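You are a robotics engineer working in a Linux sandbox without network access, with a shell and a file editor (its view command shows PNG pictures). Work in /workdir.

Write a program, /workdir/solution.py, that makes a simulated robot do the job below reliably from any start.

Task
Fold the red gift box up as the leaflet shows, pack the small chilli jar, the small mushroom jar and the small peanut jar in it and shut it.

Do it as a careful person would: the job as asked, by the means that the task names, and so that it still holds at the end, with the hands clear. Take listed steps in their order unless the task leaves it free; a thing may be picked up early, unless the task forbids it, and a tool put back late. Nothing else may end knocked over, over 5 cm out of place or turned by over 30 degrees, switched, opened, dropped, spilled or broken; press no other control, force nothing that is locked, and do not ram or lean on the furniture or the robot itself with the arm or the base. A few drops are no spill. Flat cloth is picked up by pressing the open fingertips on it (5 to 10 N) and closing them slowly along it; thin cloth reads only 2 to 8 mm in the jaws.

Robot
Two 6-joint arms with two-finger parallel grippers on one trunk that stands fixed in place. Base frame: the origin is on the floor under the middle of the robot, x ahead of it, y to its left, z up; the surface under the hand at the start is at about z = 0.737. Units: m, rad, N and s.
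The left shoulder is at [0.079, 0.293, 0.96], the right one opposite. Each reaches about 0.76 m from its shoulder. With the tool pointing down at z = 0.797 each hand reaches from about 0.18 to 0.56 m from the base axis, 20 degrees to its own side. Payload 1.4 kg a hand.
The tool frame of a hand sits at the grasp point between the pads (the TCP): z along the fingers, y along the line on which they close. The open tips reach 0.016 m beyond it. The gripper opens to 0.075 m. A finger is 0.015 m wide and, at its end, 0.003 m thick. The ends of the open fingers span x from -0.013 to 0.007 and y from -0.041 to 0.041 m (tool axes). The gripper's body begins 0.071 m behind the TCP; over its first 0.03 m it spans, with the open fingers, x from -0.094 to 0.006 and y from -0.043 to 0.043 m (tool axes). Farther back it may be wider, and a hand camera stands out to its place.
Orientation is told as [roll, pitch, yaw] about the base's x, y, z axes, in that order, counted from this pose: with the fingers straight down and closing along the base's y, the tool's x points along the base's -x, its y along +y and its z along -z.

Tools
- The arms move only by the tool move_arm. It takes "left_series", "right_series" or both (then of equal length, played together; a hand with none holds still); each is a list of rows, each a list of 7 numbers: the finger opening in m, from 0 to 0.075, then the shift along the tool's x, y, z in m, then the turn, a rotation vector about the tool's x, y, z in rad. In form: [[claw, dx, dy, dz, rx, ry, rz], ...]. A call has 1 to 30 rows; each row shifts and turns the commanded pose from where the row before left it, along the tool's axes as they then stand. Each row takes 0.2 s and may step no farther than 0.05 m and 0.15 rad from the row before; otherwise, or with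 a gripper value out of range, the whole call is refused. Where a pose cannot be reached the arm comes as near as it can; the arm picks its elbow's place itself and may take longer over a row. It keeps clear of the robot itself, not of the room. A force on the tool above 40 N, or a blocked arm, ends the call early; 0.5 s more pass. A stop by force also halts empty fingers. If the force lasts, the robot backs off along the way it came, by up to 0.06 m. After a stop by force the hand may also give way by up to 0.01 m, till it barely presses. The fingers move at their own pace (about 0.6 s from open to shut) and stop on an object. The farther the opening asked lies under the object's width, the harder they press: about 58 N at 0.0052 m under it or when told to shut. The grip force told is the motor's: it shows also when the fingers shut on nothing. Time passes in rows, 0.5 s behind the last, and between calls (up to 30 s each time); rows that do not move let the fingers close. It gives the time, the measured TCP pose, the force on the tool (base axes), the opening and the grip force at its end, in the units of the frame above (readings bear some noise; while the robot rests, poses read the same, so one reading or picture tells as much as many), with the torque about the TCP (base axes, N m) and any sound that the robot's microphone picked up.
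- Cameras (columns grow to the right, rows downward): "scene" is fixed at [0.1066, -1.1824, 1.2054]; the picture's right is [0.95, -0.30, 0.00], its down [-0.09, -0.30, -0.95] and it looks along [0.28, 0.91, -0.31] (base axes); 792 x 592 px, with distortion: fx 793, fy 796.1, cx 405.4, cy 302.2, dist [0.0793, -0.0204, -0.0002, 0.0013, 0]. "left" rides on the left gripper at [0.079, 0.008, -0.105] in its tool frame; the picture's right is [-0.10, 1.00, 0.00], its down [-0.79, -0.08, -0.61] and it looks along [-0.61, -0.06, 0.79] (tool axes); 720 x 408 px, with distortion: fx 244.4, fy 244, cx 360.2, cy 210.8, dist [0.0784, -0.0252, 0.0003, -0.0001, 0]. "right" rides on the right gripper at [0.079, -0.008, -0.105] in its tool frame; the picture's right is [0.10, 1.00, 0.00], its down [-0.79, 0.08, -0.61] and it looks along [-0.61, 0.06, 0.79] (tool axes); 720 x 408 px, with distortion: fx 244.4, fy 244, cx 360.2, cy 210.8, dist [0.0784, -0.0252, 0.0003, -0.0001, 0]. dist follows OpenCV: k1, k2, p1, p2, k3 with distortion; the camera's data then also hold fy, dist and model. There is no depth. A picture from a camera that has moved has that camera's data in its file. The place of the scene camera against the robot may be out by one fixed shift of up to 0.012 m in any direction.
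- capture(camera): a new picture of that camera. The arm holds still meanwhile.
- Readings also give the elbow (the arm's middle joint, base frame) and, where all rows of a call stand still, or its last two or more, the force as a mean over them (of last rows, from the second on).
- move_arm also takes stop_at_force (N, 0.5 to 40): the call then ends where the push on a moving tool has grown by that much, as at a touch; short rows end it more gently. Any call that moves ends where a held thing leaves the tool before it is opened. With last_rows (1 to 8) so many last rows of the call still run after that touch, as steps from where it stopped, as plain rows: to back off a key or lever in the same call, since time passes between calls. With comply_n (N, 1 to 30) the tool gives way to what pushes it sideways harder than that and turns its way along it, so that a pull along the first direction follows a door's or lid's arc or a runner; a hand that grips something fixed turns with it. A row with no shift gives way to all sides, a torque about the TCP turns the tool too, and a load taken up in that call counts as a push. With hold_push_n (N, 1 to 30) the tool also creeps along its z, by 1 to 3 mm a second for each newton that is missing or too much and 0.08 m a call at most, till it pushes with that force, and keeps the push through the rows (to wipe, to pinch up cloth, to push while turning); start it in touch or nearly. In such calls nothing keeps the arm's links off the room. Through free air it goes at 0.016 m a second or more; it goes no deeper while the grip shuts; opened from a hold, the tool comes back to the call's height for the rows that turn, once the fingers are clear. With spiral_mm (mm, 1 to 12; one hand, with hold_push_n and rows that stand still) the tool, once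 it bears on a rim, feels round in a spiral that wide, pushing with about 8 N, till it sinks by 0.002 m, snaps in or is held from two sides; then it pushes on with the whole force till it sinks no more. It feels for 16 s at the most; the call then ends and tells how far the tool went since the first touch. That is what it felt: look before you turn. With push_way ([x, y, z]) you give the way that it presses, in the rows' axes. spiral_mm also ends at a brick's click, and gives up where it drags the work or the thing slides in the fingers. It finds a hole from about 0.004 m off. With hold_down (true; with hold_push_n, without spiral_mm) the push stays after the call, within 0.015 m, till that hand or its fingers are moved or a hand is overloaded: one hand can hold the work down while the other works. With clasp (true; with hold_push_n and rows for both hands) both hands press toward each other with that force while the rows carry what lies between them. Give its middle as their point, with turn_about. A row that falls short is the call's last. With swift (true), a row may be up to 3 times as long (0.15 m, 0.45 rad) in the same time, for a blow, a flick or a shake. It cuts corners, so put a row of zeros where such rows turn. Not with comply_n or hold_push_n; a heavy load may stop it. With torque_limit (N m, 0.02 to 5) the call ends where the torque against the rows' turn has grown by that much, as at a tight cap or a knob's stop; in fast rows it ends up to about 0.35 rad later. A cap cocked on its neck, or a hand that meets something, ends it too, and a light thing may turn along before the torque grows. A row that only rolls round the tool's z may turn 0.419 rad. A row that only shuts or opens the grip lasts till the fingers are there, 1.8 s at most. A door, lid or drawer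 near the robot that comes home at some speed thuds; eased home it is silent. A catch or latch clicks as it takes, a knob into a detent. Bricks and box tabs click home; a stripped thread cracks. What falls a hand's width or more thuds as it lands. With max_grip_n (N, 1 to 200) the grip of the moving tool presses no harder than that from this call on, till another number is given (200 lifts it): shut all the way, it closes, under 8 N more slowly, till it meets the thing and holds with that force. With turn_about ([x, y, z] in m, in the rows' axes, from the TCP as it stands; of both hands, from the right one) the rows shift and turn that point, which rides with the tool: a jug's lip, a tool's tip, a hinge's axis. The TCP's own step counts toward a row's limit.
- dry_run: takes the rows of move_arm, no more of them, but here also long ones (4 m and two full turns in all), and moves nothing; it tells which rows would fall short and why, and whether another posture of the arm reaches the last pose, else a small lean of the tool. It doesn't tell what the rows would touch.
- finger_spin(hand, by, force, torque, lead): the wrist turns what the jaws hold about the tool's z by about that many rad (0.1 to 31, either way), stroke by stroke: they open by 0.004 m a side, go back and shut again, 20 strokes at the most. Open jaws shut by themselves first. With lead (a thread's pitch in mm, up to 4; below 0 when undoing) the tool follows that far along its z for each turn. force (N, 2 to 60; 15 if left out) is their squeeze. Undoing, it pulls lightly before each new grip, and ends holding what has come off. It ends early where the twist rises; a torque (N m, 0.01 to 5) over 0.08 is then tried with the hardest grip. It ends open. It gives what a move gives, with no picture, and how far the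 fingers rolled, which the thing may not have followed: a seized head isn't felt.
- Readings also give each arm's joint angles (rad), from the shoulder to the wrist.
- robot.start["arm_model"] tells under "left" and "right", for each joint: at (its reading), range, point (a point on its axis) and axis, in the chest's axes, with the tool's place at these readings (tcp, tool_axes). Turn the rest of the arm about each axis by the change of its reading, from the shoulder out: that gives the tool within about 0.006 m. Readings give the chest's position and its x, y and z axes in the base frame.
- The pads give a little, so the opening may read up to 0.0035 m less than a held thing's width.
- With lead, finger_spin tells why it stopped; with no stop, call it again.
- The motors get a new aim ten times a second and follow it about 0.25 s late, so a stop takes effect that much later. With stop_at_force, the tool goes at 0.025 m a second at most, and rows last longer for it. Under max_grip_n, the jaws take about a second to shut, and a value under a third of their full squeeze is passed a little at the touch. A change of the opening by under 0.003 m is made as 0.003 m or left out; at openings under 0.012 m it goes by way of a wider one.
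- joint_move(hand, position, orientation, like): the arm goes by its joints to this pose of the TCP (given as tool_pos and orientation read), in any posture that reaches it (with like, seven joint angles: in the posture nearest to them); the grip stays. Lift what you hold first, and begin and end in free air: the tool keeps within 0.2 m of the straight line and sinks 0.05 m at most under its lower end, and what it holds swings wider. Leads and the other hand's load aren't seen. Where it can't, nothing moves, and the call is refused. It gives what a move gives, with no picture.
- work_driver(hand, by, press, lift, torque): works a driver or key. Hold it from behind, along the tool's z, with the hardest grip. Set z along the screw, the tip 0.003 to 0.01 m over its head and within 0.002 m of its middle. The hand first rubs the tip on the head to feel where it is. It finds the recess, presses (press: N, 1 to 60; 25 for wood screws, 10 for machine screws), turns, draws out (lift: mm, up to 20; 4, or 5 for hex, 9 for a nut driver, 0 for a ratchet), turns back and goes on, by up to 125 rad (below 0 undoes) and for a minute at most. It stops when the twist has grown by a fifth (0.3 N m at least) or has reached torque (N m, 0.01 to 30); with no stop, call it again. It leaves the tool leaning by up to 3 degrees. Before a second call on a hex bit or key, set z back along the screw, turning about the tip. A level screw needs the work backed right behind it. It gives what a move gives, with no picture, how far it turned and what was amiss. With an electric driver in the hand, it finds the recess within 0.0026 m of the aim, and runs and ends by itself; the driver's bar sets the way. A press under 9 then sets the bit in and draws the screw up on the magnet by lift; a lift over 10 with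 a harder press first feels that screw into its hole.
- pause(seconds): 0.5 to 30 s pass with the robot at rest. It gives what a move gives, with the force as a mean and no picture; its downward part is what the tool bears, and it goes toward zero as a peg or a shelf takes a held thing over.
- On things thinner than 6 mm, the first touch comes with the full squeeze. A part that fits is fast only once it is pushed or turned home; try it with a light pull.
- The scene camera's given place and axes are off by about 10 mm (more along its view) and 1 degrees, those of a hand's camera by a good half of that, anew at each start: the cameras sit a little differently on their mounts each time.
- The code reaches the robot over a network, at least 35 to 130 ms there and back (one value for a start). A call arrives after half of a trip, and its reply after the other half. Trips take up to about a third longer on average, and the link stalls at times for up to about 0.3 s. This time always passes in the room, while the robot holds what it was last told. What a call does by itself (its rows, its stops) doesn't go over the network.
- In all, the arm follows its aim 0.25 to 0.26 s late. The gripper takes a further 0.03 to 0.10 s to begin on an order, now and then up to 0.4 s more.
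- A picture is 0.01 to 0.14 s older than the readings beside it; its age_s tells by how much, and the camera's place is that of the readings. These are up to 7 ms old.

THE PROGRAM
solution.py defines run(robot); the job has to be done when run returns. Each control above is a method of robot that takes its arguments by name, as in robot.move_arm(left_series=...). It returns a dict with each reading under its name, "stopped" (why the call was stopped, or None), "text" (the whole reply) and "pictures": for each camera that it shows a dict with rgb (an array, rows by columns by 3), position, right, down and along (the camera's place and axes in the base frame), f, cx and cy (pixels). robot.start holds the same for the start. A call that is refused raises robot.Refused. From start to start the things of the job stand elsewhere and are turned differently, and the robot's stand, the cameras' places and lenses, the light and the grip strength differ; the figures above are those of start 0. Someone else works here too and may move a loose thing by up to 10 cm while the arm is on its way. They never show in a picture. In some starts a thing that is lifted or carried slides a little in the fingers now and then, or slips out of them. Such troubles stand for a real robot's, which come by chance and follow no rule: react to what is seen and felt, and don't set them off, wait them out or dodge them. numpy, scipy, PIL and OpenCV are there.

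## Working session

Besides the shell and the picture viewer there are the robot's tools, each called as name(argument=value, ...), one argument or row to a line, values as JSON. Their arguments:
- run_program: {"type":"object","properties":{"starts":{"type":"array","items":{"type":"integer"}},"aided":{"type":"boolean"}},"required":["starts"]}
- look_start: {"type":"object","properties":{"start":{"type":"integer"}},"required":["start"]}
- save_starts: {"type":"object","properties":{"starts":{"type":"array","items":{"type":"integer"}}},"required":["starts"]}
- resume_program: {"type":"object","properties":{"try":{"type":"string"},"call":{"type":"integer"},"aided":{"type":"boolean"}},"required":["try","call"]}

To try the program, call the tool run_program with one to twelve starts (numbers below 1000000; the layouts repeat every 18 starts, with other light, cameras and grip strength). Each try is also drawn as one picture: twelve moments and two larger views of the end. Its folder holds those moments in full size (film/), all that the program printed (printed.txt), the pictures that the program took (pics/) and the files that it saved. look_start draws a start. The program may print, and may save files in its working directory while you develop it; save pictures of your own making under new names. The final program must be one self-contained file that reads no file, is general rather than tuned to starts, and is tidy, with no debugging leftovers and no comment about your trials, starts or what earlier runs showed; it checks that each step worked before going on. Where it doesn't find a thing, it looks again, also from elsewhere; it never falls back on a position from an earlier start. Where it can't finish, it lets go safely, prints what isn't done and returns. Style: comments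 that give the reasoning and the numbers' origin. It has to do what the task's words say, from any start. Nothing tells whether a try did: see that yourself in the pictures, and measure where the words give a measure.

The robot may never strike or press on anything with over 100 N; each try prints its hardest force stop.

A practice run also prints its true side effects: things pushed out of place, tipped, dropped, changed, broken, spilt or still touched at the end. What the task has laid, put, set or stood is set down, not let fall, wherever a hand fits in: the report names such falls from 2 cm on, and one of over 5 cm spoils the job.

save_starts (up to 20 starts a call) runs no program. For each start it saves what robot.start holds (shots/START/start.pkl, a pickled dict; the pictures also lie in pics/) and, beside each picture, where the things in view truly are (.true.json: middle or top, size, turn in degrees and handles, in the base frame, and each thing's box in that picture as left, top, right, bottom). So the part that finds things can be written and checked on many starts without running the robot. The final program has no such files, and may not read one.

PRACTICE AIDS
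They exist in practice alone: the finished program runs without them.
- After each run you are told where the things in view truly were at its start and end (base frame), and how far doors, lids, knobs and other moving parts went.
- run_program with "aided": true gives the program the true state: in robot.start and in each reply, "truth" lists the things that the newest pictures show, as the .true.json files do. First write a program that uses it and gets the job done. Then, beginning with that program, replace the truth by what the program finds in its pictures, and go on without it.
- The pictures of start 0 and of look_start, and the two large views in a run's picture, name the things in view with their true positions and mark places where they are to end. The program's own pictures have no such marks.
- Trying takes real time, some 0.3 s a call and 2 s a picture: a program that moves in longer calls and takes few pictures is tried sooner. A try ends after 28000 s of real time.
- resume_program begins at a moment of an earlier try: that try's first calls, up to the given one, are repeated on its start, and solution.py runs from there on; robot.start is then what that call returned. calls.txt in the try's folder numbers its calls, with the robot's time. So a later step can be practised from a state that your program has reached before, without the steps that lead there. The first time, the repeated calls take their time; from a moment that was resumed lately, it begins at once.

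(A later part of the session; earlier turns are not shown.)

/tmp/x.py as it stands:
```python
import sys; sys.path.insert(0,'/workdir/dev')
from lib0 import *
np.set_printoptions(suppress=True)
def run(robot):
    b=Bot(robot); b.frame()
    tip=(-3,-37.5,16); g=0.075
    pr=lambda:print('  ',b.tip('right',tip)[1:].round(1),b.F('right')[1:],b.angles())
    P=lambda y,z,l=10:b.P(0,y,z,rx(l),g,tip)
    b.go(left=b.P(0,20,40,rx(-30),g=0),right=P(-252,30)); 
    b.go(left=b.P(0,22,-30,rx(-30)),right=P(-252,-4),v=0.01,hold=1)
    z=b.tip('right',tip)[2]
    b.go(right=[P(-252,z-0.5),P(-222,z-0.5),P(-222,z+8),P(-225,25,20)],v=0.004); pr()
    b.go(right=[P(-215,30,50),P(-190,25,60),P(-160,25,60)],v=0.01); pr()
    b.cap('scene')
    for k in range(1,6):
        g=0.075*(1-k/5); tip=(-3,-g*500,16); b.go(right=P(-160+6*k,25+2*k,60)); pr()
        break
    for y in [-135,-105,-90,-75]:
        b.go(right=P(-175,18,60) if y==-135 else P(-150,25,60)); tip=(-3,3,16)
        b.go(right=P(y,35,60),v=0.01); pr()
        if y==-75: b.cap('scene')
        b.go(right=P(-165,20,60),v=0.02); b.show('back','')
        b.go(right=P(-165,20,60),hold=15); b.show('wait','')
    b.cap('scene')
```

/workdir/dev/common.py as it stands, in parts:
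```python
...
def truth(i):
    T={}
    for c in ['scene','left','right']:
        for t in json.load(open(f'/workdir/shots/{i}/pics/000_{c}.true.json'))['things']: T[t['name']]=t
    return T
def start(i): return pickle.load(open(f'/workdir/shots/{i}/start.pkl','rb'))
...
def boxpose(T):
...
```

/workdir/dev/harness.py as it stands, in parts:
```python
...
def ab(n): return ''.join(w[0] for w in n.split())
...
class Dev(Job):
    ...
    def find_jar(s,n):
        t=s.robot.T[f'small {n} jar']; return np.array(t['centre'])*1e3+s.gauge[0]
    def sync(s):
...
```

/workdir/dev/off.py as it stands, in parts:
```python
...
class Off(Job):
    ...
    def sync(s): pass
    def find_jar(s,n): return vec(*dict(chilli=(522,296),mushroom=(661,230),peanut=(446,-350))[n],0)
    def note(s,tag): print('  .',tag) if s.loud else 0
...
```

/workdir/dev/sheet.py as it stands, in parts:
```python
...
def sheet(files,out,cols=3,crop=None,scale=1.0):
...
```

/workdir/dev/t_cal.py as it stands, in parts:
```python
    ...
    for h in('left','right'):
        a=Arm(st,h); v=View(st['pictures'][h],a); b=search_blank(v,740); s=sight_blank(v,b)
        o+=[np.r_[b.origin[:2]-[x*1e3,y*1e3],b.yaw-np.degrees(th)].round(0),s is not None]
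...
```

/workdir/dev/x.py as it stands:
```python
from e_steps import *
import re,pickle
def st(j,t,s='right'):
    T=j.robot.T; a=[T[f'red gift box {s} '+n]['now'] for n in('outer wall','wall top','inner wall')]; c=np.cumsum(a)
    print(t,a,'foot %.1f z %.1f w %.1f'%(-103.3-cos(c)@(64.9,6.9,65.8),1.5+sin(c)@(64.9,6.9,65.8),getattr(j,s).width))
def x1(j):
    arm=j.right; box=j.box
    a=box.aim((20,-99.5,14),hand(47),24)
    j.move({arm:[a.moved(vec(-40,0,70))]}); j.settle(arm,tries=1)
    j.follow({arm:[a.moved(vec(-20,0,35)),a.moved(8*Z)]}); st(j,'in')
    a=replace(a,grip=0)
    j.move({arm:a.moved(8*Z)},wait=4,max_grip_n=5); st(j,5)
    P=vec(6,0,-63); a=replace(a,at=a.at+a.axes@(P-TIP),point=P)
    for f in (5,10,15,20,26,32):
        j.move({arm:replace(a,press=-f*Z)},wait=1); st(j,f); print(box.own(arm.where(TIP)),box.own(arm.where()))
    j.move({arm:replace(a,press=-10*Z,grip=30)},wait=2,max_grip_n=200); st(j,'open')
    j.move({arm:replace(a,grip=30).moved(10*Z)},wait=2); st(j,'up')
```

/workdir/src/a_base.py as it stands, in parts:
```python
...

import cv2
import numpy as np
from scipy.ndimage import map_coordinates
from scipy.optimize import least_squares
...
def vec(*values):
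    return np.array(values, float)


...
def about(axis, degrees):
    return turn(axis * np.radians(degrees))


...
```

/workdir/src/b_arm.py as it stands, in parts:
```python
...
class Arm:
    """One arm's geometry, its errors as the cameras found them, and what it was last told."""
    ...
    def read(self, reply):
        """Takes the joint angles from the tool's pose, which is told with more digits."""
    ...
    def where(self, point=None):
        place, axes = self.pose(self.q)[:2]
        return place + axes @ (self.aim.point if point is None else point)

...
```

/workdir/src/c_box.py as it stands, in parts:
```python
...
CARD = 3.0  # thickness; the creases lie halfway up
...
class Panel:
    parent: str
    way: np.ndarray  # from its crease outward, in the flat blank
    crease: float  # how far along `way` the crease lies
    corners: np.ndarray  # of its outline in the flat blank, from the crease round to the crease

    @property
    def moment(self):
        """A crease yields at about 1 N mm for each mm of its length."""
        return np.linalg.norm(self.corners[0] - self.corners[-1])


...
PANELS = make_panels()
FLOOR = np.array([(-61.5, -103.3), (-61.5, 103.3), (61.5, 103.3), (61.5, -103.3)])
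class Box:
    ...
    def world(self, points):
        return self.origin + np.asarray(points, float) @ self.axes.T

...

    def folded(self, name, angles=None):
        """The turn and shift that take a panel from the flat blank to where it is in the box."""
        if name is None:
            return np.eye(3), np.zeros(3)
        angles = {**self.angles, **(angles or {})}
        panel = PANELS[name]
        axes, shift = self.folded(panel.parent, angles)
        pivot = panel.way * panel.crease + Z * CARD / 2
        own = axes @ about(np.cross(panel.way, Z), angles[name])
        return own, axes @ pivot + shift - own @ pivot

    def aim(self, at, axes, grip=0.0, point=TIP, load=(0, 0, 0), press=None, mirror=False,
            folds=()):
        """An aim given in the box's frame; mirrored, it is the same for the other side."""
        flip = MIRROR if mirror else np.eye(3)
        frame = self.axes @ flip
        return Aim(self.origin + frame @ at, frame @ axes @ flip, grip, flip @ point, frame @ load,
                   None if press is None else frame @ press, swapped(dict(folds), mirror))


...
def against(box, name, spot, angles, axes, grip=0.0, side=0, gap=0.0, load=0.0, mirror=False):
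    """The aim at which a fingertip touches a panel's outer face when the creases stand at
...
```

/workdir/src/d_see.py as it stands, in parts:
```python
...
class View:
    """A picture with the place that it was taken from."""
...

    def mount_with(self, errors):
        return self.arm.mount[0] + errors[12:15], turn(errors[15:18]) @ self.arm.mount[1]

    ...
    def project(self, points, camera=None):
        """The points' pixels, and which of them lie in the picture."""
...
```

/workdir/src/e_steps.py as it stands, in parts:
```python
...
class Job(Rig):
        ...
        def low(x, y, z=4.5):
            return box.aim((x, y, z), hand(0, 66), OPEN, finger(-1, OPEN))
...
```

View /workdir/out/a.png

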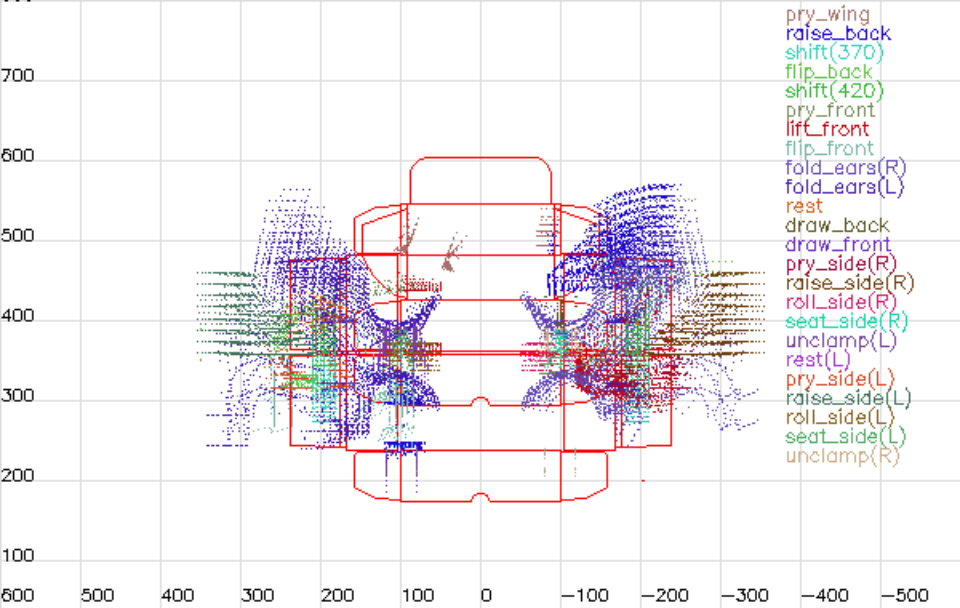

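```bash
cd /workdir && cat dev/t_cal.py; ls runs | tr '\n' ' '; cat > dev/t.py <<'E'
from off import *
ims=[]
for i in range(18):
    T=common.truth(i); st=common.start(i)
    for cam in('left','right'):
        v=View(st['pictures'][cam])
        for n in('chilli','mushroom','peanut'):
            c=np.array(T[f'small {n} jar']['centre'])*1e3; px,ok=v.project(c)
            if ok:
                im=cv2.resize(cv2.getRectSubPix(v.rgb[...,::-1].copy(),(100,100),tuple(px)),None,fx=1.5,fy=1.5); cv2.putText(im,f'{i}{cam[0]}{n[0]}',(3,14),0,.5,(255,0,0),1); ims.append(im)
common.sheet(ims,'/workdir/out/a.png',cols=12)
E
cd dev && python3 t.py
```

```text
import sys,glob,pickle,time; sys.path[:0]=['/workdir/src','/workdir/dev']
from d_see import *
import common
np.set_printoptions(suppress=True,precision=1,linewidth=200)
print(len(OUTLINE))
for i in range(18):
    st=common.start(i); x,y,th,z=common.boxpose(common.truth(i)); o=[]
    for h in('left','right'):
        a=Arm(st,h); v=View(st['pictures'][h],a); b=search_blank(v,740); s=sight_blank(v,b)
        o+=[np.r_[b.origin[:2]-[x*1e3,y*1e3],b.yaw-np.degrees(th)].round(0),s is not None]
    print(i,*o)
for run in sorted(glob.glob('/workdir/runs/018_*')):
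    i=int(run.split('start')[1]); st=common.start(i); A={h:Arm(st,h) for h in('left','right')}; S={h:[] for h in A}
    for f in sorted(glob.glob(run+'/c*.pkl')):
        d=pickle.load(open(f,'rb')); a=A[d['cam']]; a.read(d['last']); v=View(d['pic'],a); v.f=f; s=sight_blank(v,search_blank(v,740))
        if s: S[d['cam']].append((v,s))
    for n in(3,7):
        t=time.time(); box,w=calibrate(list(A.values()),[S['left'][:n]+S['right'][:n]]); t=time.time()-t
        def err(v,s):
            c,C=v.mount_with(v.arm.errors); p,R=v.arm.pose(v.q)[:2]
            return s[0]+s[1]@C.T@(TIP-c)-box.own(p+R@TIP)
        print(i,n,len(S['left']),len(S['right']),round(w,1),round(t,1),*[np.sqrt(np.mean([err(*x)**2 for x in S[h][n:] if 'load' not in x[0].f],0)) for h in A],'load',*[np.mean([err(*x) for x in S[h][n:] if 'load' in x[0].f],0) for h in A])
002_start12 003_start15 004_start12 005_start12 006_start12 007_start12 008_start12 009_start12 010_start15 011_start15 012_start12 013_start12 014_start12 015_start12 016_start12 017_start12 018_start12 018_start15 018_start6 018_start8 019_start12 020_start12 021_start12 022_start12 023_start12 024_start12 025_start12 026_start12 027_start12 028_start12 029_start12 030_start12 031_start12 032_start12 033_start12 034_start12 035_start12 036_start12 037_start12 038_start12 039_start12 040_start12 041_start12 042_start12 043_start12 044_start12 045_start12 046_start12 047_start12 048_start12 049_start12 050_start12 051_start12 052_start12 053_start12 054_start12 055_start12 056_start12 057_start12 058_start12 059_start12 060_start12 061_start12 062_start12 063_start12 064_start12 065_start12 066_start12 067_start12 068_start12 069_start12 070_start12 071_start12 072_start12 073_start12 074_start12 075_start12 076_start12 077_start12 
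```

View /workdir/out/a.png

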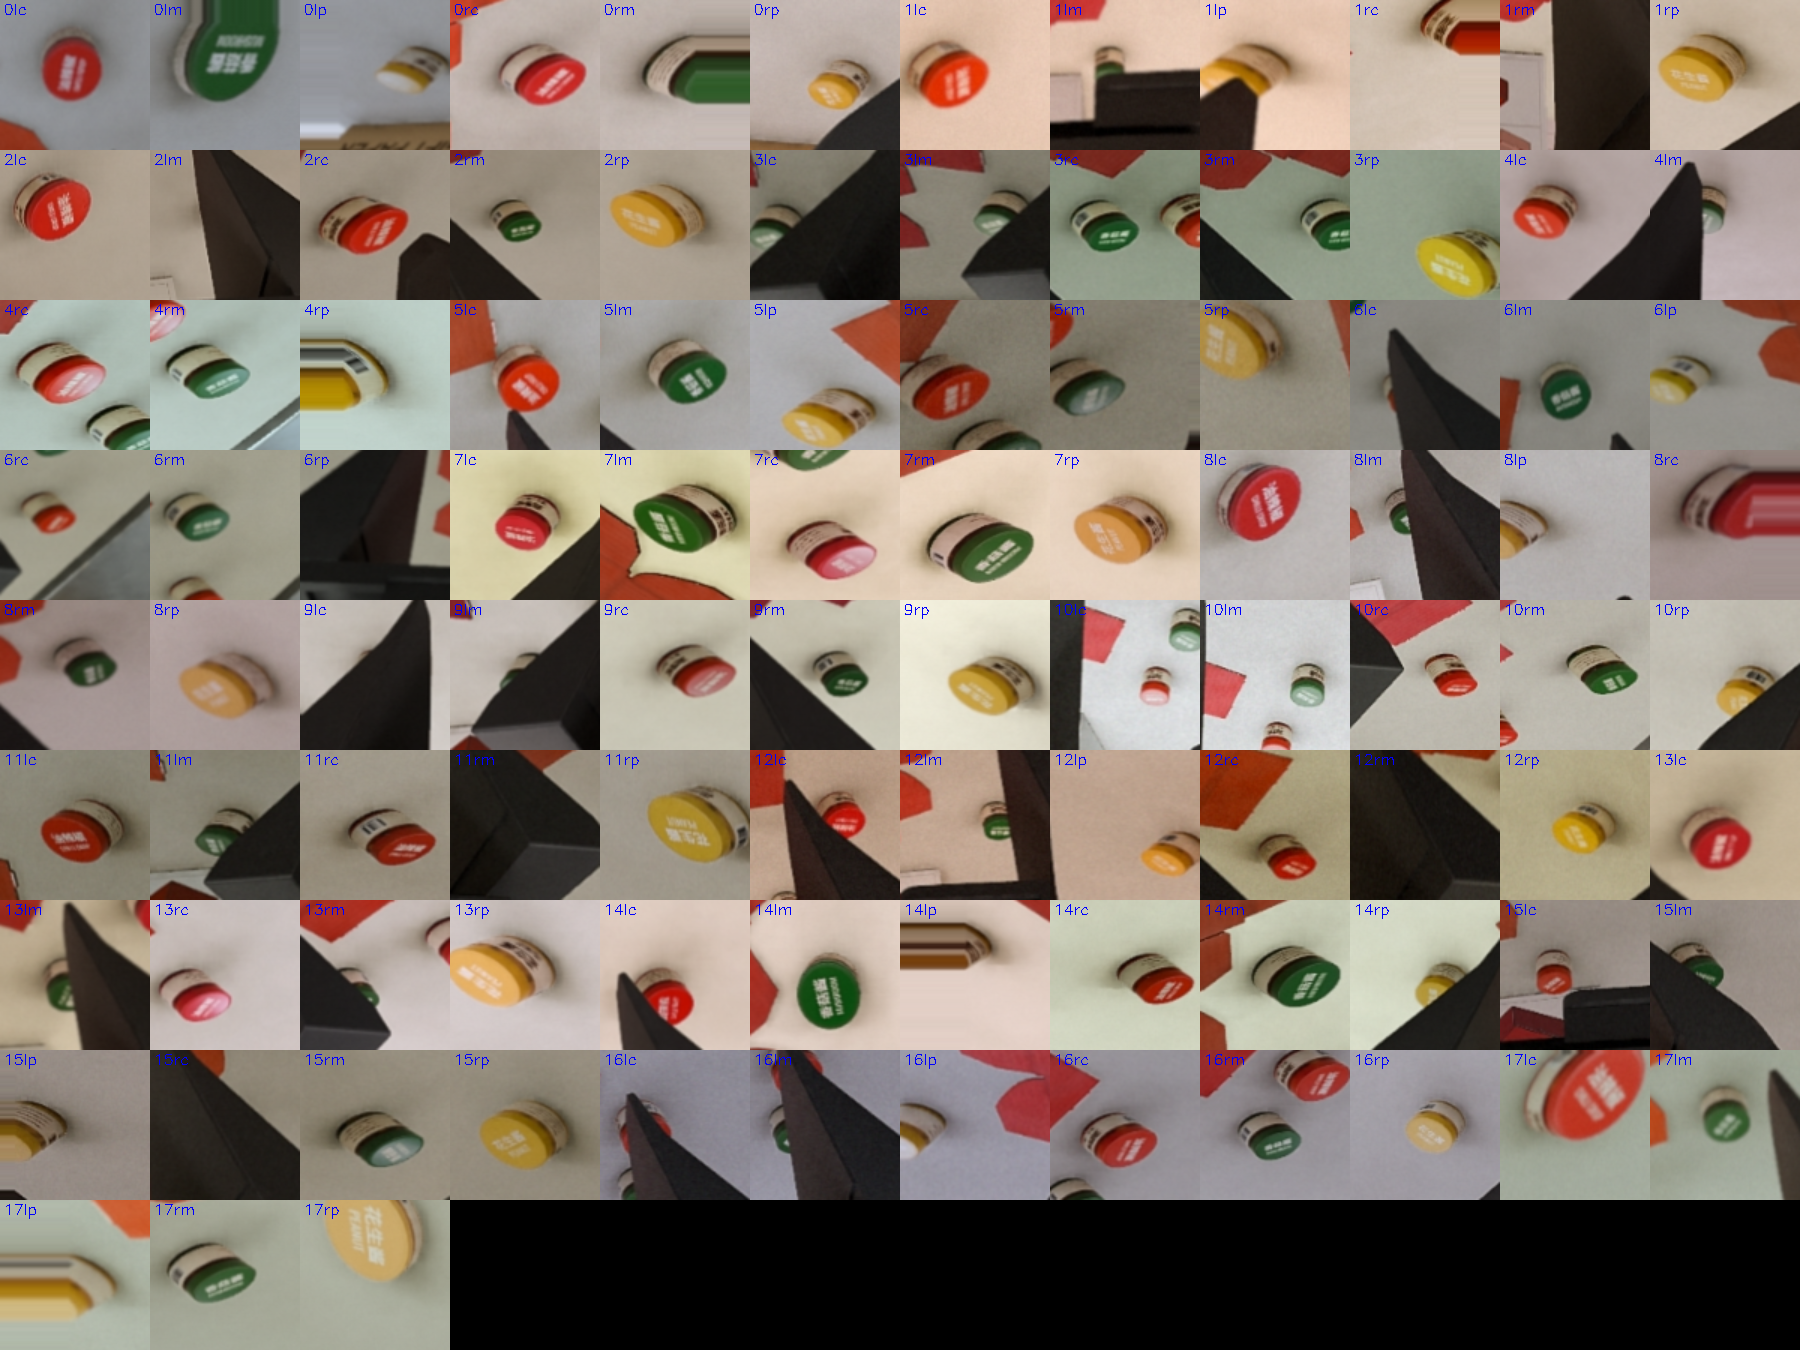

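```bash
cd /workdir && cat runs/065_start12/log.txt | cut -c1-170; grep -hE "(wing|flap|clamp|jar) [0-9]+\.[0-9]" runs/07[123]_start12/log.txt | cut -c1-120; grep -h "##" runs/06[356]*/printed.txt runs/051*/printed.txt | cut -c1-260 | head; grep -h survey runs/02[0-3]*/printed.txt
```

```text
234 drawn 2.1 Le(-4,2,-3)F(0,-0,3) Re(-0,-0,-1)F(-0,-0,-1) rbe=90
237 drawn Re(-0,-1,-0)F(-2,-0,2) bw=85 rbe=89 box(2,2,0,-1,0)
237 == draw_back t=19 fw=62 bw=85 lfe=89 lbe=89 rfe=89 rbe=89 rlw=13
244 drawn Le(-0,0,-2)F(1,0,-10)
246 drawn Le(-5,1,4)F(7,-2,-19)
247 drawn Le(4,-2,2)F(-3,0,-10) lfe=87
251 drawn
252 drawn 2.1 Le(-0,-0,2)F(-1,1,-13) lfe=91 lbe=90 box(1,4,0,-1,0)
255 == draw_front t=55 fw=88 bw=85 lfe=91 lbe=91 rfe=89 rbe=86 rlw=13
262 down Re(0,-1,-0)F(-0,0,-3) box(-0,0,0,-0,0)
263 push Re(-0,-6,0)F(-0,5,-3)
264 pry 7 Re(1,-1,-1)F(-0,4,1) row=3
265 pry 18 Re(0,-2,-0)F(-0,5,1) row=5 rwt=5 riw=5
266 pry 68 Re(2,2,-3)F(-0,3,0) row=9 rwt=45 riw=14
267 == pry_side(R) t=88 fw=88 bw=85 lfe=91 lbe=91 rfe=89 rbe=86 row=-0 rwt=19 riw=2 rlw=13
269 raise Re(0,2,3)F(-0,-0,1)
270 raise Re(2,3,-1)F(-1,-1,1) row=13 rwt=30 riw=7
271 raise Re(1,-3,-3)F(-0,1,0) row=34 rwt=33
272 raise Re(1,-1,-1)F(-0,0,0) row=59 rwt=36 riw=9
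273 raise Re(-0,-1,-1)F(-2,-1,3) rbe=88 row=81
273 == raise_side(R) t=108 fw=88 bw=85 lfe=91 lbe=91 rfe=89 rbe=88 row=81 rwt=35 riw=9 rlw=12
274 roll 55.4 55.4 Re(-1,-4,-1)F(0,1,-2) rbe=90 row=90 rwt=56 riw=14
275 roll 58.0 58.2 Re(-0,-6,-2)F(0,1,-3) rwt=91
276 roll 49.7 49.4 Re(4,-1,6)F(1,2,-5) rwt=93 riw=29
277 roll 41.7 43.2 Re(7,1,6)F(-0,1,-2) riw=49
278 roll 39.0 38.2 Re(7,2,4)F(-1,1,-2) riw=64
282 roll 17.4 Re(4,3,3)F(-1,0,-3) rfe=91 rwt=68 riw=108 box(3,1,0,1,0)
282 == roll_side(R) t=133 fw=88 bw=85 lfe=90 lbe=91 rfe=91 rbe=90 row=90 rwt=68 riw=108 rlw=12
283 seat shut 8.8 Re(-5,-1,-1)F(2,-0,-2) riw=111
284 seat 8.8 Re(-7,1,5)F(4,-1,-16) rwt=76 riw=104
285 seat 9.1 Re(-8,3,1)F(3,-2,-25) rwt=81 riw=100
286 == seat_side(R) t=145 fw=88 bw=85 lfe=90 lbe=91 rfe=90 rbe=90 row=90 rwt=81 riw=100 rlw=12
289 == unclamp(L) t=152 fw=88 bw=86 lfe=89 lbe=89 rfe=90 rbe=90 row=90 rwt=81 riw=100 rlw=12
290 == rest(L) t=156 fw=88 bw=86 lfe=89 lbe=89 rfe=90 rbe=90 row=90 rwt=81 riw=100 rlw=12
295 down Le(1,1,-0)F(0,-0,-3) box(0,0,0,-0,0)
296 push Le(1,5,0)F(-0,-5,-3)
297 pry 7 Le(0,1,-1)F(-0,-4,1) low=3
298 pry 18 Le(-0,1,2)F(-0,-5,1) low=5 lwt=6 liw=5
299 pry 68 Le(-1,-1,-3)F(0,-3,0) low=10 lwt=44 liw=14
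300 == pry_side(L) t=183 fw=88 bw=86 lfe=89 lbe=89 low=-0 lwt=18 liw=1 rfe=90 rbe=90 row=90 rwt=81 riw=99 rlw=12
302 raise Le(1,1,3)F(-0,-2,-0)
303 raise Le(-0,-2,-2)F(-0,-1,0) low=13 lwt=29 liw=5
304 raise Le(-0,1,-1)F(0,-1,0) low=36 lwt=32
305 raise Le(-0,-1,2)F(1,-3,-2) low=60 lwt=34 liw=7
306 raise Le(1,2,-2)F(1,-3,-3) low=82
306 == raise_side(L) t=200 fw=88 bw=86 lfe=89 lbe=89 low=82 lwt=34 liw=7 rfe=90 rbe=90 row=90 rwt=81 riw=99 rlw=12
307 roll 55.4 54.6 Le(-2,6,-3)F(0,-2,-2) low=90 lwt=58 liw=12
308 roll 58.0 57.7 Le(-1,2,-2)F(-0,-0,-1) lwt=92
309 roll 49.7 49.9 Le(3,-1,7)F(2,-2,-4) lwt=99 liw=21
310 roll 41.7 41.6 Le(6,-2,6)F(0,-1,-2) liw=43
311 roll 39.0 37.4 Le(7,-2,4)F(-1,-0,-3) liw=58
315 roll 17.9 Le(4,-4,4)F(-1,-0,-2) lfe=91 lbe=91 lwt=69 liw=106 box(2,-0,0,-0,1)
315 == roll_side(L) t=228 fw=88 bw=87 lfe=91 lbe=91 low=90 lwt=69 liw=106 rfe=90 rbe=90 row=90 rwt=82 riw=99 rlw=12
316 seat shut 8.6 Le(-5,-0,-2)F(1,1,0) liw=110
317 seat 9.1 Le(-4,-1,4)F(2,1,-14) lwt=90 liw=91
318 seat 9.4 Le(-6,-0,0)F(2,1,-24)
319 == seat_side(L) t=241 fw=88 bw=88 lfe=90 lbe=90 low=90 lwt=90 liw=90 rfe=90 rbe=90 row=90 rwt=82 riw=99 rlw=12
363 jar 45.0 Le(1,-1,3)F(1,-0,-2) Re(-0,-1,0)F(-0,0,-1)
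378 clamp 2.6 Le(3,-2,3)F(-0,-1,-16)
382 flap 2.1 Re(-1,-0,-0)F(1,1,-0)
395 wing 2.1 2.1 Le(1,-0,1)F(0,-0,-0) Re(1,-0,1)F(-0,1,-1) llw=8 rlw=8
405 wing 10.4 0.0 Le(-4,-3,-0)F(-1,-0,-1) Re(-7,4,-2)F(0,1,-0) f=19 llw=172 rlw=50 box(-4,41,0,-2,0)
374 wing 2.1 2.1 Le(1,-0,1)F(-0,-1,-1) Re(1,-1,1)F(1,2,-1) llw=7 rlw=9 box(2,-0,0,0,0)
384 clamp 2.6 Re(0,1,-0)F(-0,0,-16) box(-0,0,0,-0,0)
390 wing 17.9 Le(-4,4,-4)F(-1,-1,-0) l=1 llw=150
401 clamp 2.6 Le(3,0,1)F(-0,-1,-16)
407 wing 23.4 Re(-6,-2,-4)F(1,2,-0) l=-2 rlw=146
413 flap 2.1 Re(1,-1,1)F(-0,1,-1)
390 wing 5.2 Le(0,6,1)F(-2,-2,-1) bw=91 l=1 llw=172
401 clamp 2.6 Le(3,0,3)F(-0,-2,-18)
407 wing 5.7 Re(-0,-5,1)F(-0,3,-1) l=-0 rlw=172
413 flap 2.1 Re(-1,-1,-2)F(-0,1,-1)
    ## 272 move_arm 394.0 stopped in row 3 (right hand): the force on the tool passed its limit at 41 N (the readings are from after the stop); the commanded pose is now the measured one ["right joints allow a turn about the tool's z of: [1.396, -2.793]", 'sto
    ## 279 move_arm 397.4 stopped in row 7 (right hand): the held thing left the tool; the commanded pose is now the measured one ["right joints allow a turn about the tool's z of: [1.396, -0.349]"]
    ## 280 joint_move 398.2 None []
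    ## 281 joint_move 399.6 None []
    ## heard: click, click
    ## 312 move_arm 448.9 stopped in row 7 (left hand): the held thing left the tool; the commanded pose is now the measured one ["left joints allow a turn about the tool's z of: [0.524, -1.396]"]
    ## 313 joint_move 450.2 None []
    ## 314 joint_move 451.1 None []
    ## heard: click, click
survey 6 1.1986421288134554
10 == survey t=14 Le(-0,-0,-1)F(0,0,1) Re(-0,-1,-1)F(-0,0,1)
survey 8 1.618988419699637
34 == survey t=58 Le(1,1,-1)F(-0,-0,0) Re(1,1,1)F(-0,-0,-1) box(0,0,0,0,0)
```

```bash
cd /workdir && cat > src/d_track.py <<'E'
from d_see import *
# ------------------------------------------------------------------------------------------
# Seeing the half-folded box: its model is drawn into the pictures and changed till it fits
# ------------------------------------------------------------------------------------------

SHAPES = [FLOOR] + [panel.corners for panel in PANELS.values()]
SLABS = [np.array([(x, y, z) for z in (0, CARD) for x, y in shape]) for shape in SHAPES]
STARTS = np.cumsum([0] + [len(slab) for slab in SLABS])


def solid(box):
    """The corners of the floor and of all panels in the room, and each one's normal."""
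    frames = box.frames()
    corners = np.vstack([slab @ axes.T + shift for slab, (axes, shift) in zip(SLABS, frames.values())])
    return box.world(corners), np.array([axes[:, 2] for axes, _ in frames.values()]) @ box.axes.T


class Evidence:
    """What a picture says about where card and its edges are."""

    def __init__(self, view):
        self.view = view
        lens = np.array([[view.focal[0], 0, view.middle[0]], [0, view.focal[1], view.middle[1]], Z])
        colours = cv2.undistort(view.colours, lens, np.array(view.distortion))
        red, green, blue = cv2.split(colours)
        rich = (red - np.minimum(green, blue)) / (red + 0.08)  # also on the lid's yellow print
        # 1 on card, -1 on the table, 0 on the robot, which is dark and may hide either.
        self.card = np.clip((rich - 0.42) / 0.12, -1, 1)
        self.card *= np.where(self.card > 0, np.clip(red / 0.1 - 1, 0, 1), np.clip(red / 0.1 - 3.5, 0, 1))
        slopes = np.array([[cv2.Sobel(image, cv2.CV_32F, 1 - i, i) / 8 for i in (0, 1)]
                           for image in (np.log(red + 0.15), rich)])
        slopes = np.hypot(*slopes)
        size = np.hypot(*slopes)
        # An edge counts in full from 3 % a pixel on; one that the picture lacks counts against.
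        sharp = slopes * size / (cv2.dilate(size, np.ones((5, 5))) ** 2 + 0.03 ** 2)
        self.edges = (sharp - 0.2) * cv2.dilate(np.maximum(self.card, 0), np.ones((5, 5)))

    def draw(self, corners, normals, labels):
        centre, axes = self.view.camera
        own = (corners - centre) @ axes
        pixels = own[:, :2] / np.maximum(own[:, 2:], 10) * self.view.focal + self.view.middle
        pixels = np.round(pixels * 16).astype(np.int32)
        # A panel can hide another only if it stands out before that one's plane, and that one
        # reaches behind its own.
        levels = (corners[STARTS[:-1]] * normals).sum(1) + CARD / 2
        heights = (corners @ normals.T - levels) * np.sign(normals @ centre - levels)
        hides = ((np.maximum.reduceat(heights, STARTS[:-1]) > 2.5)
                 & (np.minimum.reduceat(heights, STARTS[:-1]) < -2.5).T)
        image, left = np.zeros(self.card.shape, np.uint8), np.ones(len(SLABS))
        for _ in SLABS:
            i = np.argmin(hides @ left - 99 * left)
            left[i] = 0
            cv2.fillConvexPoly(image, cv2.convexHull(pixels[STARTS[i]:STARTS[i + 1]]), labels[i], shift=4)
        return image

    def support(self, image):
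        x, y, wide, high = cv2.boundingRect(image)
        part = slice(max(y - 1, 0), y + high + 2), slice(max(x - 1, 0), x + wide + 2)
        image, (across, down) = image[part], (edges[part] for edges in self.edges)

        def total(values, where):
            return cv2.mean(values, where.view(np.uint8))[0] * np.count_nonzero(where)
        return (total(self.card[part], image > 0) + EDGE * total(across[:, 1:], image[:, 1:] != image[:, :-1])
                + EDGE * total(down[1:], image[1:] != image[:-1]))


EDGE = 4


def fit_box(views, box, loose=(), wide=False):
    """Moves `box` and bends its creases till it fits the pictures. The creases in `loose` are
    tried at all angles, those that are folded near theirs; with `wide` it is sought all round.

    Returns the share of the model that lies on card."""
    pictures = [Evidence(view) for view in views]
    names = [name for name in PANELS if name in loose or box.angles[name]]
    labels = [1] + [i + 2 if name in names or PANELS[name].parent in names + ['lid'] else 1
                    for i, name in enumerate(PANELS)]
    expected = np.r_[box.origin[:2], box.yaw, [box.angles[name] for name in names]]

    def drawings(values):
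        box.origin[:2], box.yaw = values[:2], values[2]
        box.angles.update(zip(names, values[3:]))
        shape = solid(box)
        return [(picture, picture.draw(*shape, labels)) for picture in pictures]

    def rated(values):
        # What the pictures leave open stays as it was expected.
        support = sum(picture.support(image) for picture, image in drawings(values))
        return support - 8 * np.sqrt(np.abs(values - expected)[3:] + 1).sum(), values.tolist()

    def best_of(changes):
        return max([best] + [rated(best[1] + change) for change in changes])

    ways = dict(zip(['x', 'y', 'yaw'] + names, np.eye(len(expected))))
    best = rated(expected)
    if wide:
        best = best_of(x * ways['x'] + y * ways['y'] + yaw * ways['yaw'] for yaw in range(-36, 37, 12)
                       for x in range(-125, 126, 25) for y in range(-125, 126, 25))
    moves = [ways['x'] / 2, ways['y'] / 2, ways['yaw'] / 4] + [ways[name] for name in names]
    moves += [ways[PANELS[name].parent] - 1.5 * ways[name] for name in names
              if PANELS[name].parent in names and PANELS[name].way @ PANELS[PANELS[name].parent].way]
    for size in (16, 8, 4, 2, 1):
        for name in names if size in (16, 4) else ():
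            if name in loose:
                best = best_of((angle - ways[name] @ best[1]) * ways[name] for angle in range(-8, 101, 4))
        for _ in range(8):
            before = best[0]
            for move in moves:
                best = best_of((size * move, -size * move))
            if best[0] < before + 10:
                break
    votes = np.concatenate([picture.card[image > 0] for picture, image in drawings(best[1])])
    return (votes > 0.5).sum() / ((np.abs(votes) > 0.5).sum() + 100)


# ------------------------------------------------------------------------------------------
# Seeing the jars
# ------------------------------------------------------------------------------------------

JAR_RADIUS, JAR_HEIGHT = 23.0, 39.0
LID_COLOURS = {  # of the colours that View has set off against the table's
    'chilli': lambda r, g, b: (r - g > 0.4 * r) & (r > 0.4),
    'mushroom': lambda r, g, b: g - r > 0.1 * g + 0.04,
    'peanut': lambda r, g, b: (g - b > 0.25 * g + 0.03) & (g > 0.68 * r) & (r > 0.6),
}


def ground(low, high, z, cell):
    xs, ys = np.arange(low[0], high[0], cell), np.arange(low[1], high[1], cell)
    return np.stack(np.broadcast_arrays(xs[:, None], ys[None], z), -1)


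def find_jar(views, name, table, low=(120, -760), high=(860, 620), cell=3.0):
    """The middle of a jar's foot, or None. Seen from above at its own height, the lid is a disc
    of its colour with none of it round about, and at the same place in every picture."""
    points = ground(low, high, table + JAR_HEIGHT - 4, cell)
    steps = np.arange(-(36 // cell), 36 // cell + 1) * cell
    distance = np.hypot(steps[:, None], steps)
    rings = [np.clip((wide - np.abs(distance - radius)) / 3, 0, 1) for radius, wide in ((17, 7), (30, 6))]
    total, weights = np.zeros((2, *points.shape[:2]))
    for view in views:
        pixels, within = view.project(points)
        colours = cv2.remap(view.colours, pixels.astype(np.float32), None, cv2.INTER_LINEAR)
        lid = LID_COLOURS[name](*cv2.split(colours)) & within
        clear = lid | within & (colours.max(-1) > 0.45)
        inner, outer = (cv2.filter2D(1.0 * lid, -1, ring / ring.sum()) for ring in rings)
        seen, seen_round = (cv2.filter2D(1.0 * clear, -1, ring / ring.sum()) for ring in rings)
        weight = (seen * seen_round) ** 2 * (300 / np.linalg.norm(points - view.camera[0], axis=-1)) ** 2
        total += weight * (inner - outer)
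        weights += weight
    score = total / (weights + 0.1)
    if score.max() < 0.55:
        return None
    top = points[np.unravel_index(score.argmax(), score.shape)]
    share = np.maximum(score - score.max() + 0.1, 0) * (np.linalg.norm(points - top, axis=-1) < 15)
    find_jar.score = score.max()
    return vec(*(points * share[..., None]).sum((0, 1))[:2] / share.sum(), table)


def is_bare(views, place):
    """Whether some picture shows nothing but plain table for 40 mm round a place."""
    points = ground(place - 40, place + 41, place[2], 4.0)
    for view in views:
        pixels, within = view.project(points)
        colours = cv2.remap(view.colours, pixels.astype(np.float32), None, cv2.INTER_LINEAR)
        steps = [np.abs(np.diff(np.log(colours.mean(-1) + 0.01), axis=i)).max() for i in (0, 1)]
        if within.all() and colours.min() > 0.5 and np.ptp(colours, axis=-1).max() < 0.2 and max(steps) < 0.08:
            return True
    return False
E
python3 - <<'E'
s=open('/workdir/src/d_see.py').read()
s=s.replace('''    def mount_with(self, errors):''','''    @cached_property
    def colours(self):
        """The picture as shares of the table's colour, which takes out the light's own."""
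        rgb = cv2.GaussianBlur(self.rgb.astype(np.float32), (0, 0), 0.8)
        pale = (rgb.min(-1) > 0.55 * rgb.max(-1)) & (rgb[..., 1] > 0.6 * np.percentile(rgb[..., 1], 90))
        return rgb / (np.median(rgb[pale], 0) if pale.any() else 160)

    def mount_with(self, errors):''')
open('/workdir/src/d_see.py','w').write(s)
s=open('/workdir/src/a_base.py').read()
s=s.replace("replace\n\nimport cv2","replace\nfrom functools import cached_property\n\nimport cv2")
open('/workdir/src/a_base.py','w').write(s)
s=open('/workdir/src/c_box.py').read()
i=s.index('    def folded(self'); k=s.index('    def aim(self')
s=s[:i]+'''    def frames(self, angles=()):
        """The turn and shift that take each panel from the flat blank to where it is in the box."""
        angles, frames = {**self.angles, **dict(angles)}, {None: (np.eye(3), np.zeros(3))}
        for name, panel in PANELS.items():
            axes, shift = frames[panel.parent]
            pivot, line = panel.hinge
            own = axes @ about(line, angles[name])
            frames[name] = own, (axes - own) @ pivot + shift
        return frames

    def folded(self, name, angles=()):
        return self.frames(angles)[name]

'''+s[k:]
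s=s.replace('''    @property
    def moment(self):''','''    @cached_property
    def hinge(self):
        return self.way * self.crease + Z * CARD / 2, np.cross(self.way, Z)

    @property
    def moment(self):''')
open('/workdir/src/c_box.py','w').write(s)
E
sed -i 's/^from d_see import \*/from d_track import */' src/e_steps.py
cat > dev/t_jar.py <<'E'
import sys,glob,pickle,time; sys.path[:0]=['/workdir/src','/workdir/dev']
from d_track import *
import common
np.set_printoptions(suppress=True,precision=1,linewidth=200)
for i in range(18):
    st=common.start(i); T=common.truth(i); z=common.boxpose(T)[3]*1e3; o=[]
    for h in('left','right'):
        v=View(st['pictures'][h],Arm(st,h))
        for n in LID_COLOURS:
            c=np.array(T[f'small {n} jar']['centre'])*1e3; p=find_jar([v],n,z)
            o.append(h[0]+n[0]+':'+('   -    ' if p is None else '%3d/%.2f'%(np.linalg.norm((p-c)[:2]),find_jar.score)))
    print(i,*o)
E
time python3 dev/t_jar.py; ls runs/*/c*_{left,right}_*.pkl | grep -v "018_" | cut -d/ -f2 | uniq -c | tr '\n' ' '
```

```text
0 lc: 12/0.84 lm:   -     lp:   -     rc:  8/0.63 rm:   -     rp:   -    
1 lc: 25/0.78 lm:   -     lp:   -     rc:   -     rm:   -     rp: 16/0.67
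2 lc: 32/0.82 lm:   -     lp:   -     rc: 20/0.58 rm: 26/0.62 rp: 12/0.60
3 lc:   -     lm:   -     lp:   -     rc: 60/0.57 rm:   -     rp: 31/0.65
4 lc: 30/0.66 lm:   -     lp:   -     rc:   -     rm:   -     rp:   -    
5 lc:  0/0.76 lm: 10/0.72 lp:   -     rc: 28/0.70 rm:   -     rp: 31/0.70
6 lc:   -     lm: 14/0.85 lp:   -     rc: 68/0.56 rm: 47/0.65 rp:   -    
7 lc: 12/0.69 lm: 17/0.67 lp:   -     rc:   -     rm: 20/0.64 rp:  2/0.69
8 lc: 26/0.82 lm:   -     lp:   -     rc:   -     rm:   -     rp:  5/0.61
9 lc:   -     lm:   -     lp:   -     rc:   -     rm:   -     rp: 16/0.68
10 lc:   -     lm:   -     lp:   -     rc:   -     rm:   -     rp:   -    
11 lc:  7/0.69 lm:   -     lp:   -     rc:   -     rm:   -     rp: 23/0.75
12 lc:   -     lm:   -     lp: 52/0.59 rc:   -     rm:   -     rp: 10/0.60
13 lc: 10/0.79 lm:   -     lp:   -     rc:   -     rm:   -     rp: 16/0.57
14 lc:   -     lm:  8/0.86 lp:   -     rc:   -     rm: 12/0.65 rp:   -    
15 lc: 31/0.63 lm:   -     lp:   -     rc:   -     rm:   -     rp:  4/0.69
16 lc:   -     lm:   -     lp:   -     rc: 12/0.60 rm: 11/0.59 rp:   -    
17 lc: 17/0.60 lm: 18/0.71 lp:   -     rc:   -     rm:   -     rp:   -    
      3 003_start15       1 004_start12       2 005_start12       3 007_start12       1 013_start12       1 014_start12       1 015_start12       1 016_start12       1 017_start12      12 019_start12       4 020_start12       7 021_start12      14 022_start12       8 023_start12       6 030_start12       8 033_start12       1 045_start12       2 046_start12       6 047_start12       1 050_start12       2 052_start12       1 054_start12       2 055_start12       1 060_start12       2 069_start12       2 071_start12       2 072_start12       2 073_start12       4 074_start12       2 075_start12       2 076_start12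       2 077_start12 
real	0m6.456s
user	0m5.917s
sys	0m0.634s
```

```bash
cd /workdir && cat > dev/t_trk.py <<'E'
import sys,glob,copy; sys.path[:0]=['/workdir/src','/workdir/dev']
from harness import *
def load(f):
    d=pickle.load(open(f,'rb')); d['view']=View(d['pic'],d['arm']); return d
def overlay(v,box,maps=False):
    e=Evidence(v); im=e.draw(*solid(box),list(range(1,18)))
    K=np.array([[v.focal[0],0,v.middle[0]],[0,v.focal[1],v.middle[1]],Z]); o=cv2.undistort(v.rgb,K,np.array(v.distortion))[...,::-1].copy(); raw=o.copy()
    o[:,1:][im[:,1:]!=im[:,:-1]]=(255,255,0); o[1:][im[1:]!=im[:-1]]=(255,255,0)
    g=lambda a:cv2.cvtColor(np.clip(a*127+128,0,255).astype(np.uint8),cv2.COLOR_GRAY2BGR)
    return [o]+([g(e.card),g(e.edges.max(0)*1.5)] if maps else [])
if __name__=='__main__':
  ims=[]; rng=np.random.default_rng(0)
  for f in sys.argv[1:]:
    f=sorted(glob.glob('/workdir/runs/'+f))[-1]; d=load(f); box=copy.deepcopy(d['box']); T=d['T']; tr={n:T.get('red gift box '+n,{}).get('now',0) for n in PANELS}
    box.angles={n:(v+rng.normal()*8 if abs(v)>3 or n=='lid' else 0) for n,v in tr.items()}; o=box.origin.copy(); t=time.time()
    q=fit_box([d['view']],box); print(f[14:],'%.2f %.1fs'%(q,time.time()-t),box.origin-o,*[f'{ab(n)}={tr[n]:.0f}{box.angles[n]-tr[n]:+.0f}' for n in PANELS if box.angles[n]])
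    ims+=overlay(d['view'],box,True)
  common.sheet([cv2.resize(i,None,fx=.8,fy=.8,interpolation=cv2.INTER_AREA) for i in ims],'/workdir/out/a.png',cols=3)
E
python3 dev/t_trk.py '033*/c*right*' '060*/c*t_*' '071*/c*left*' '076*/c*right*'
```

```text
033_start12/c113_right_x2.pkl 0.99 0.1s [2.  0.5 0. ] bw=34+1 l=-0-1 rlw=10+5
060_start12/c280_left_snap.pkl 0.99 0.5s [-6.  0.  0.] fw=87-4 bw=88-4 l=-1+11 lfe=70+2 lbe=71+3 lwt=21-6 rfe=90-10 rbe=90-5 row=90+0 rwt=91-21 riw=90-27 rlw=13-24
071_start12/c409_left_snap.pkl 0.97 0.7s [-2.5 24.   0. ] fw=90+82 bw=91-70 l=-4+61 f=40+2 lfe=90+8 lbe=90+11 low=90-37 lwt=89+86 liw=90+31 llw=90-54 rfe=90+1 rbe=90-6 row=90+53 rwt=82-4 riw=98+2 rlw=49-8
076_start12/c459_right_snap.pkl 0.97 0.5s [ 3. -1.  0.] fw=90-2 bw=91+1 l=36-1 f=70+2 lfe=90+14 lbe=90-5 low=90-1 lwt=89+6 liw=90+12 llw=92-10 rfe=90+12 rbe=90+11 row=90-2 rwt=82+4 riw=98-3 rlw=91+13
```

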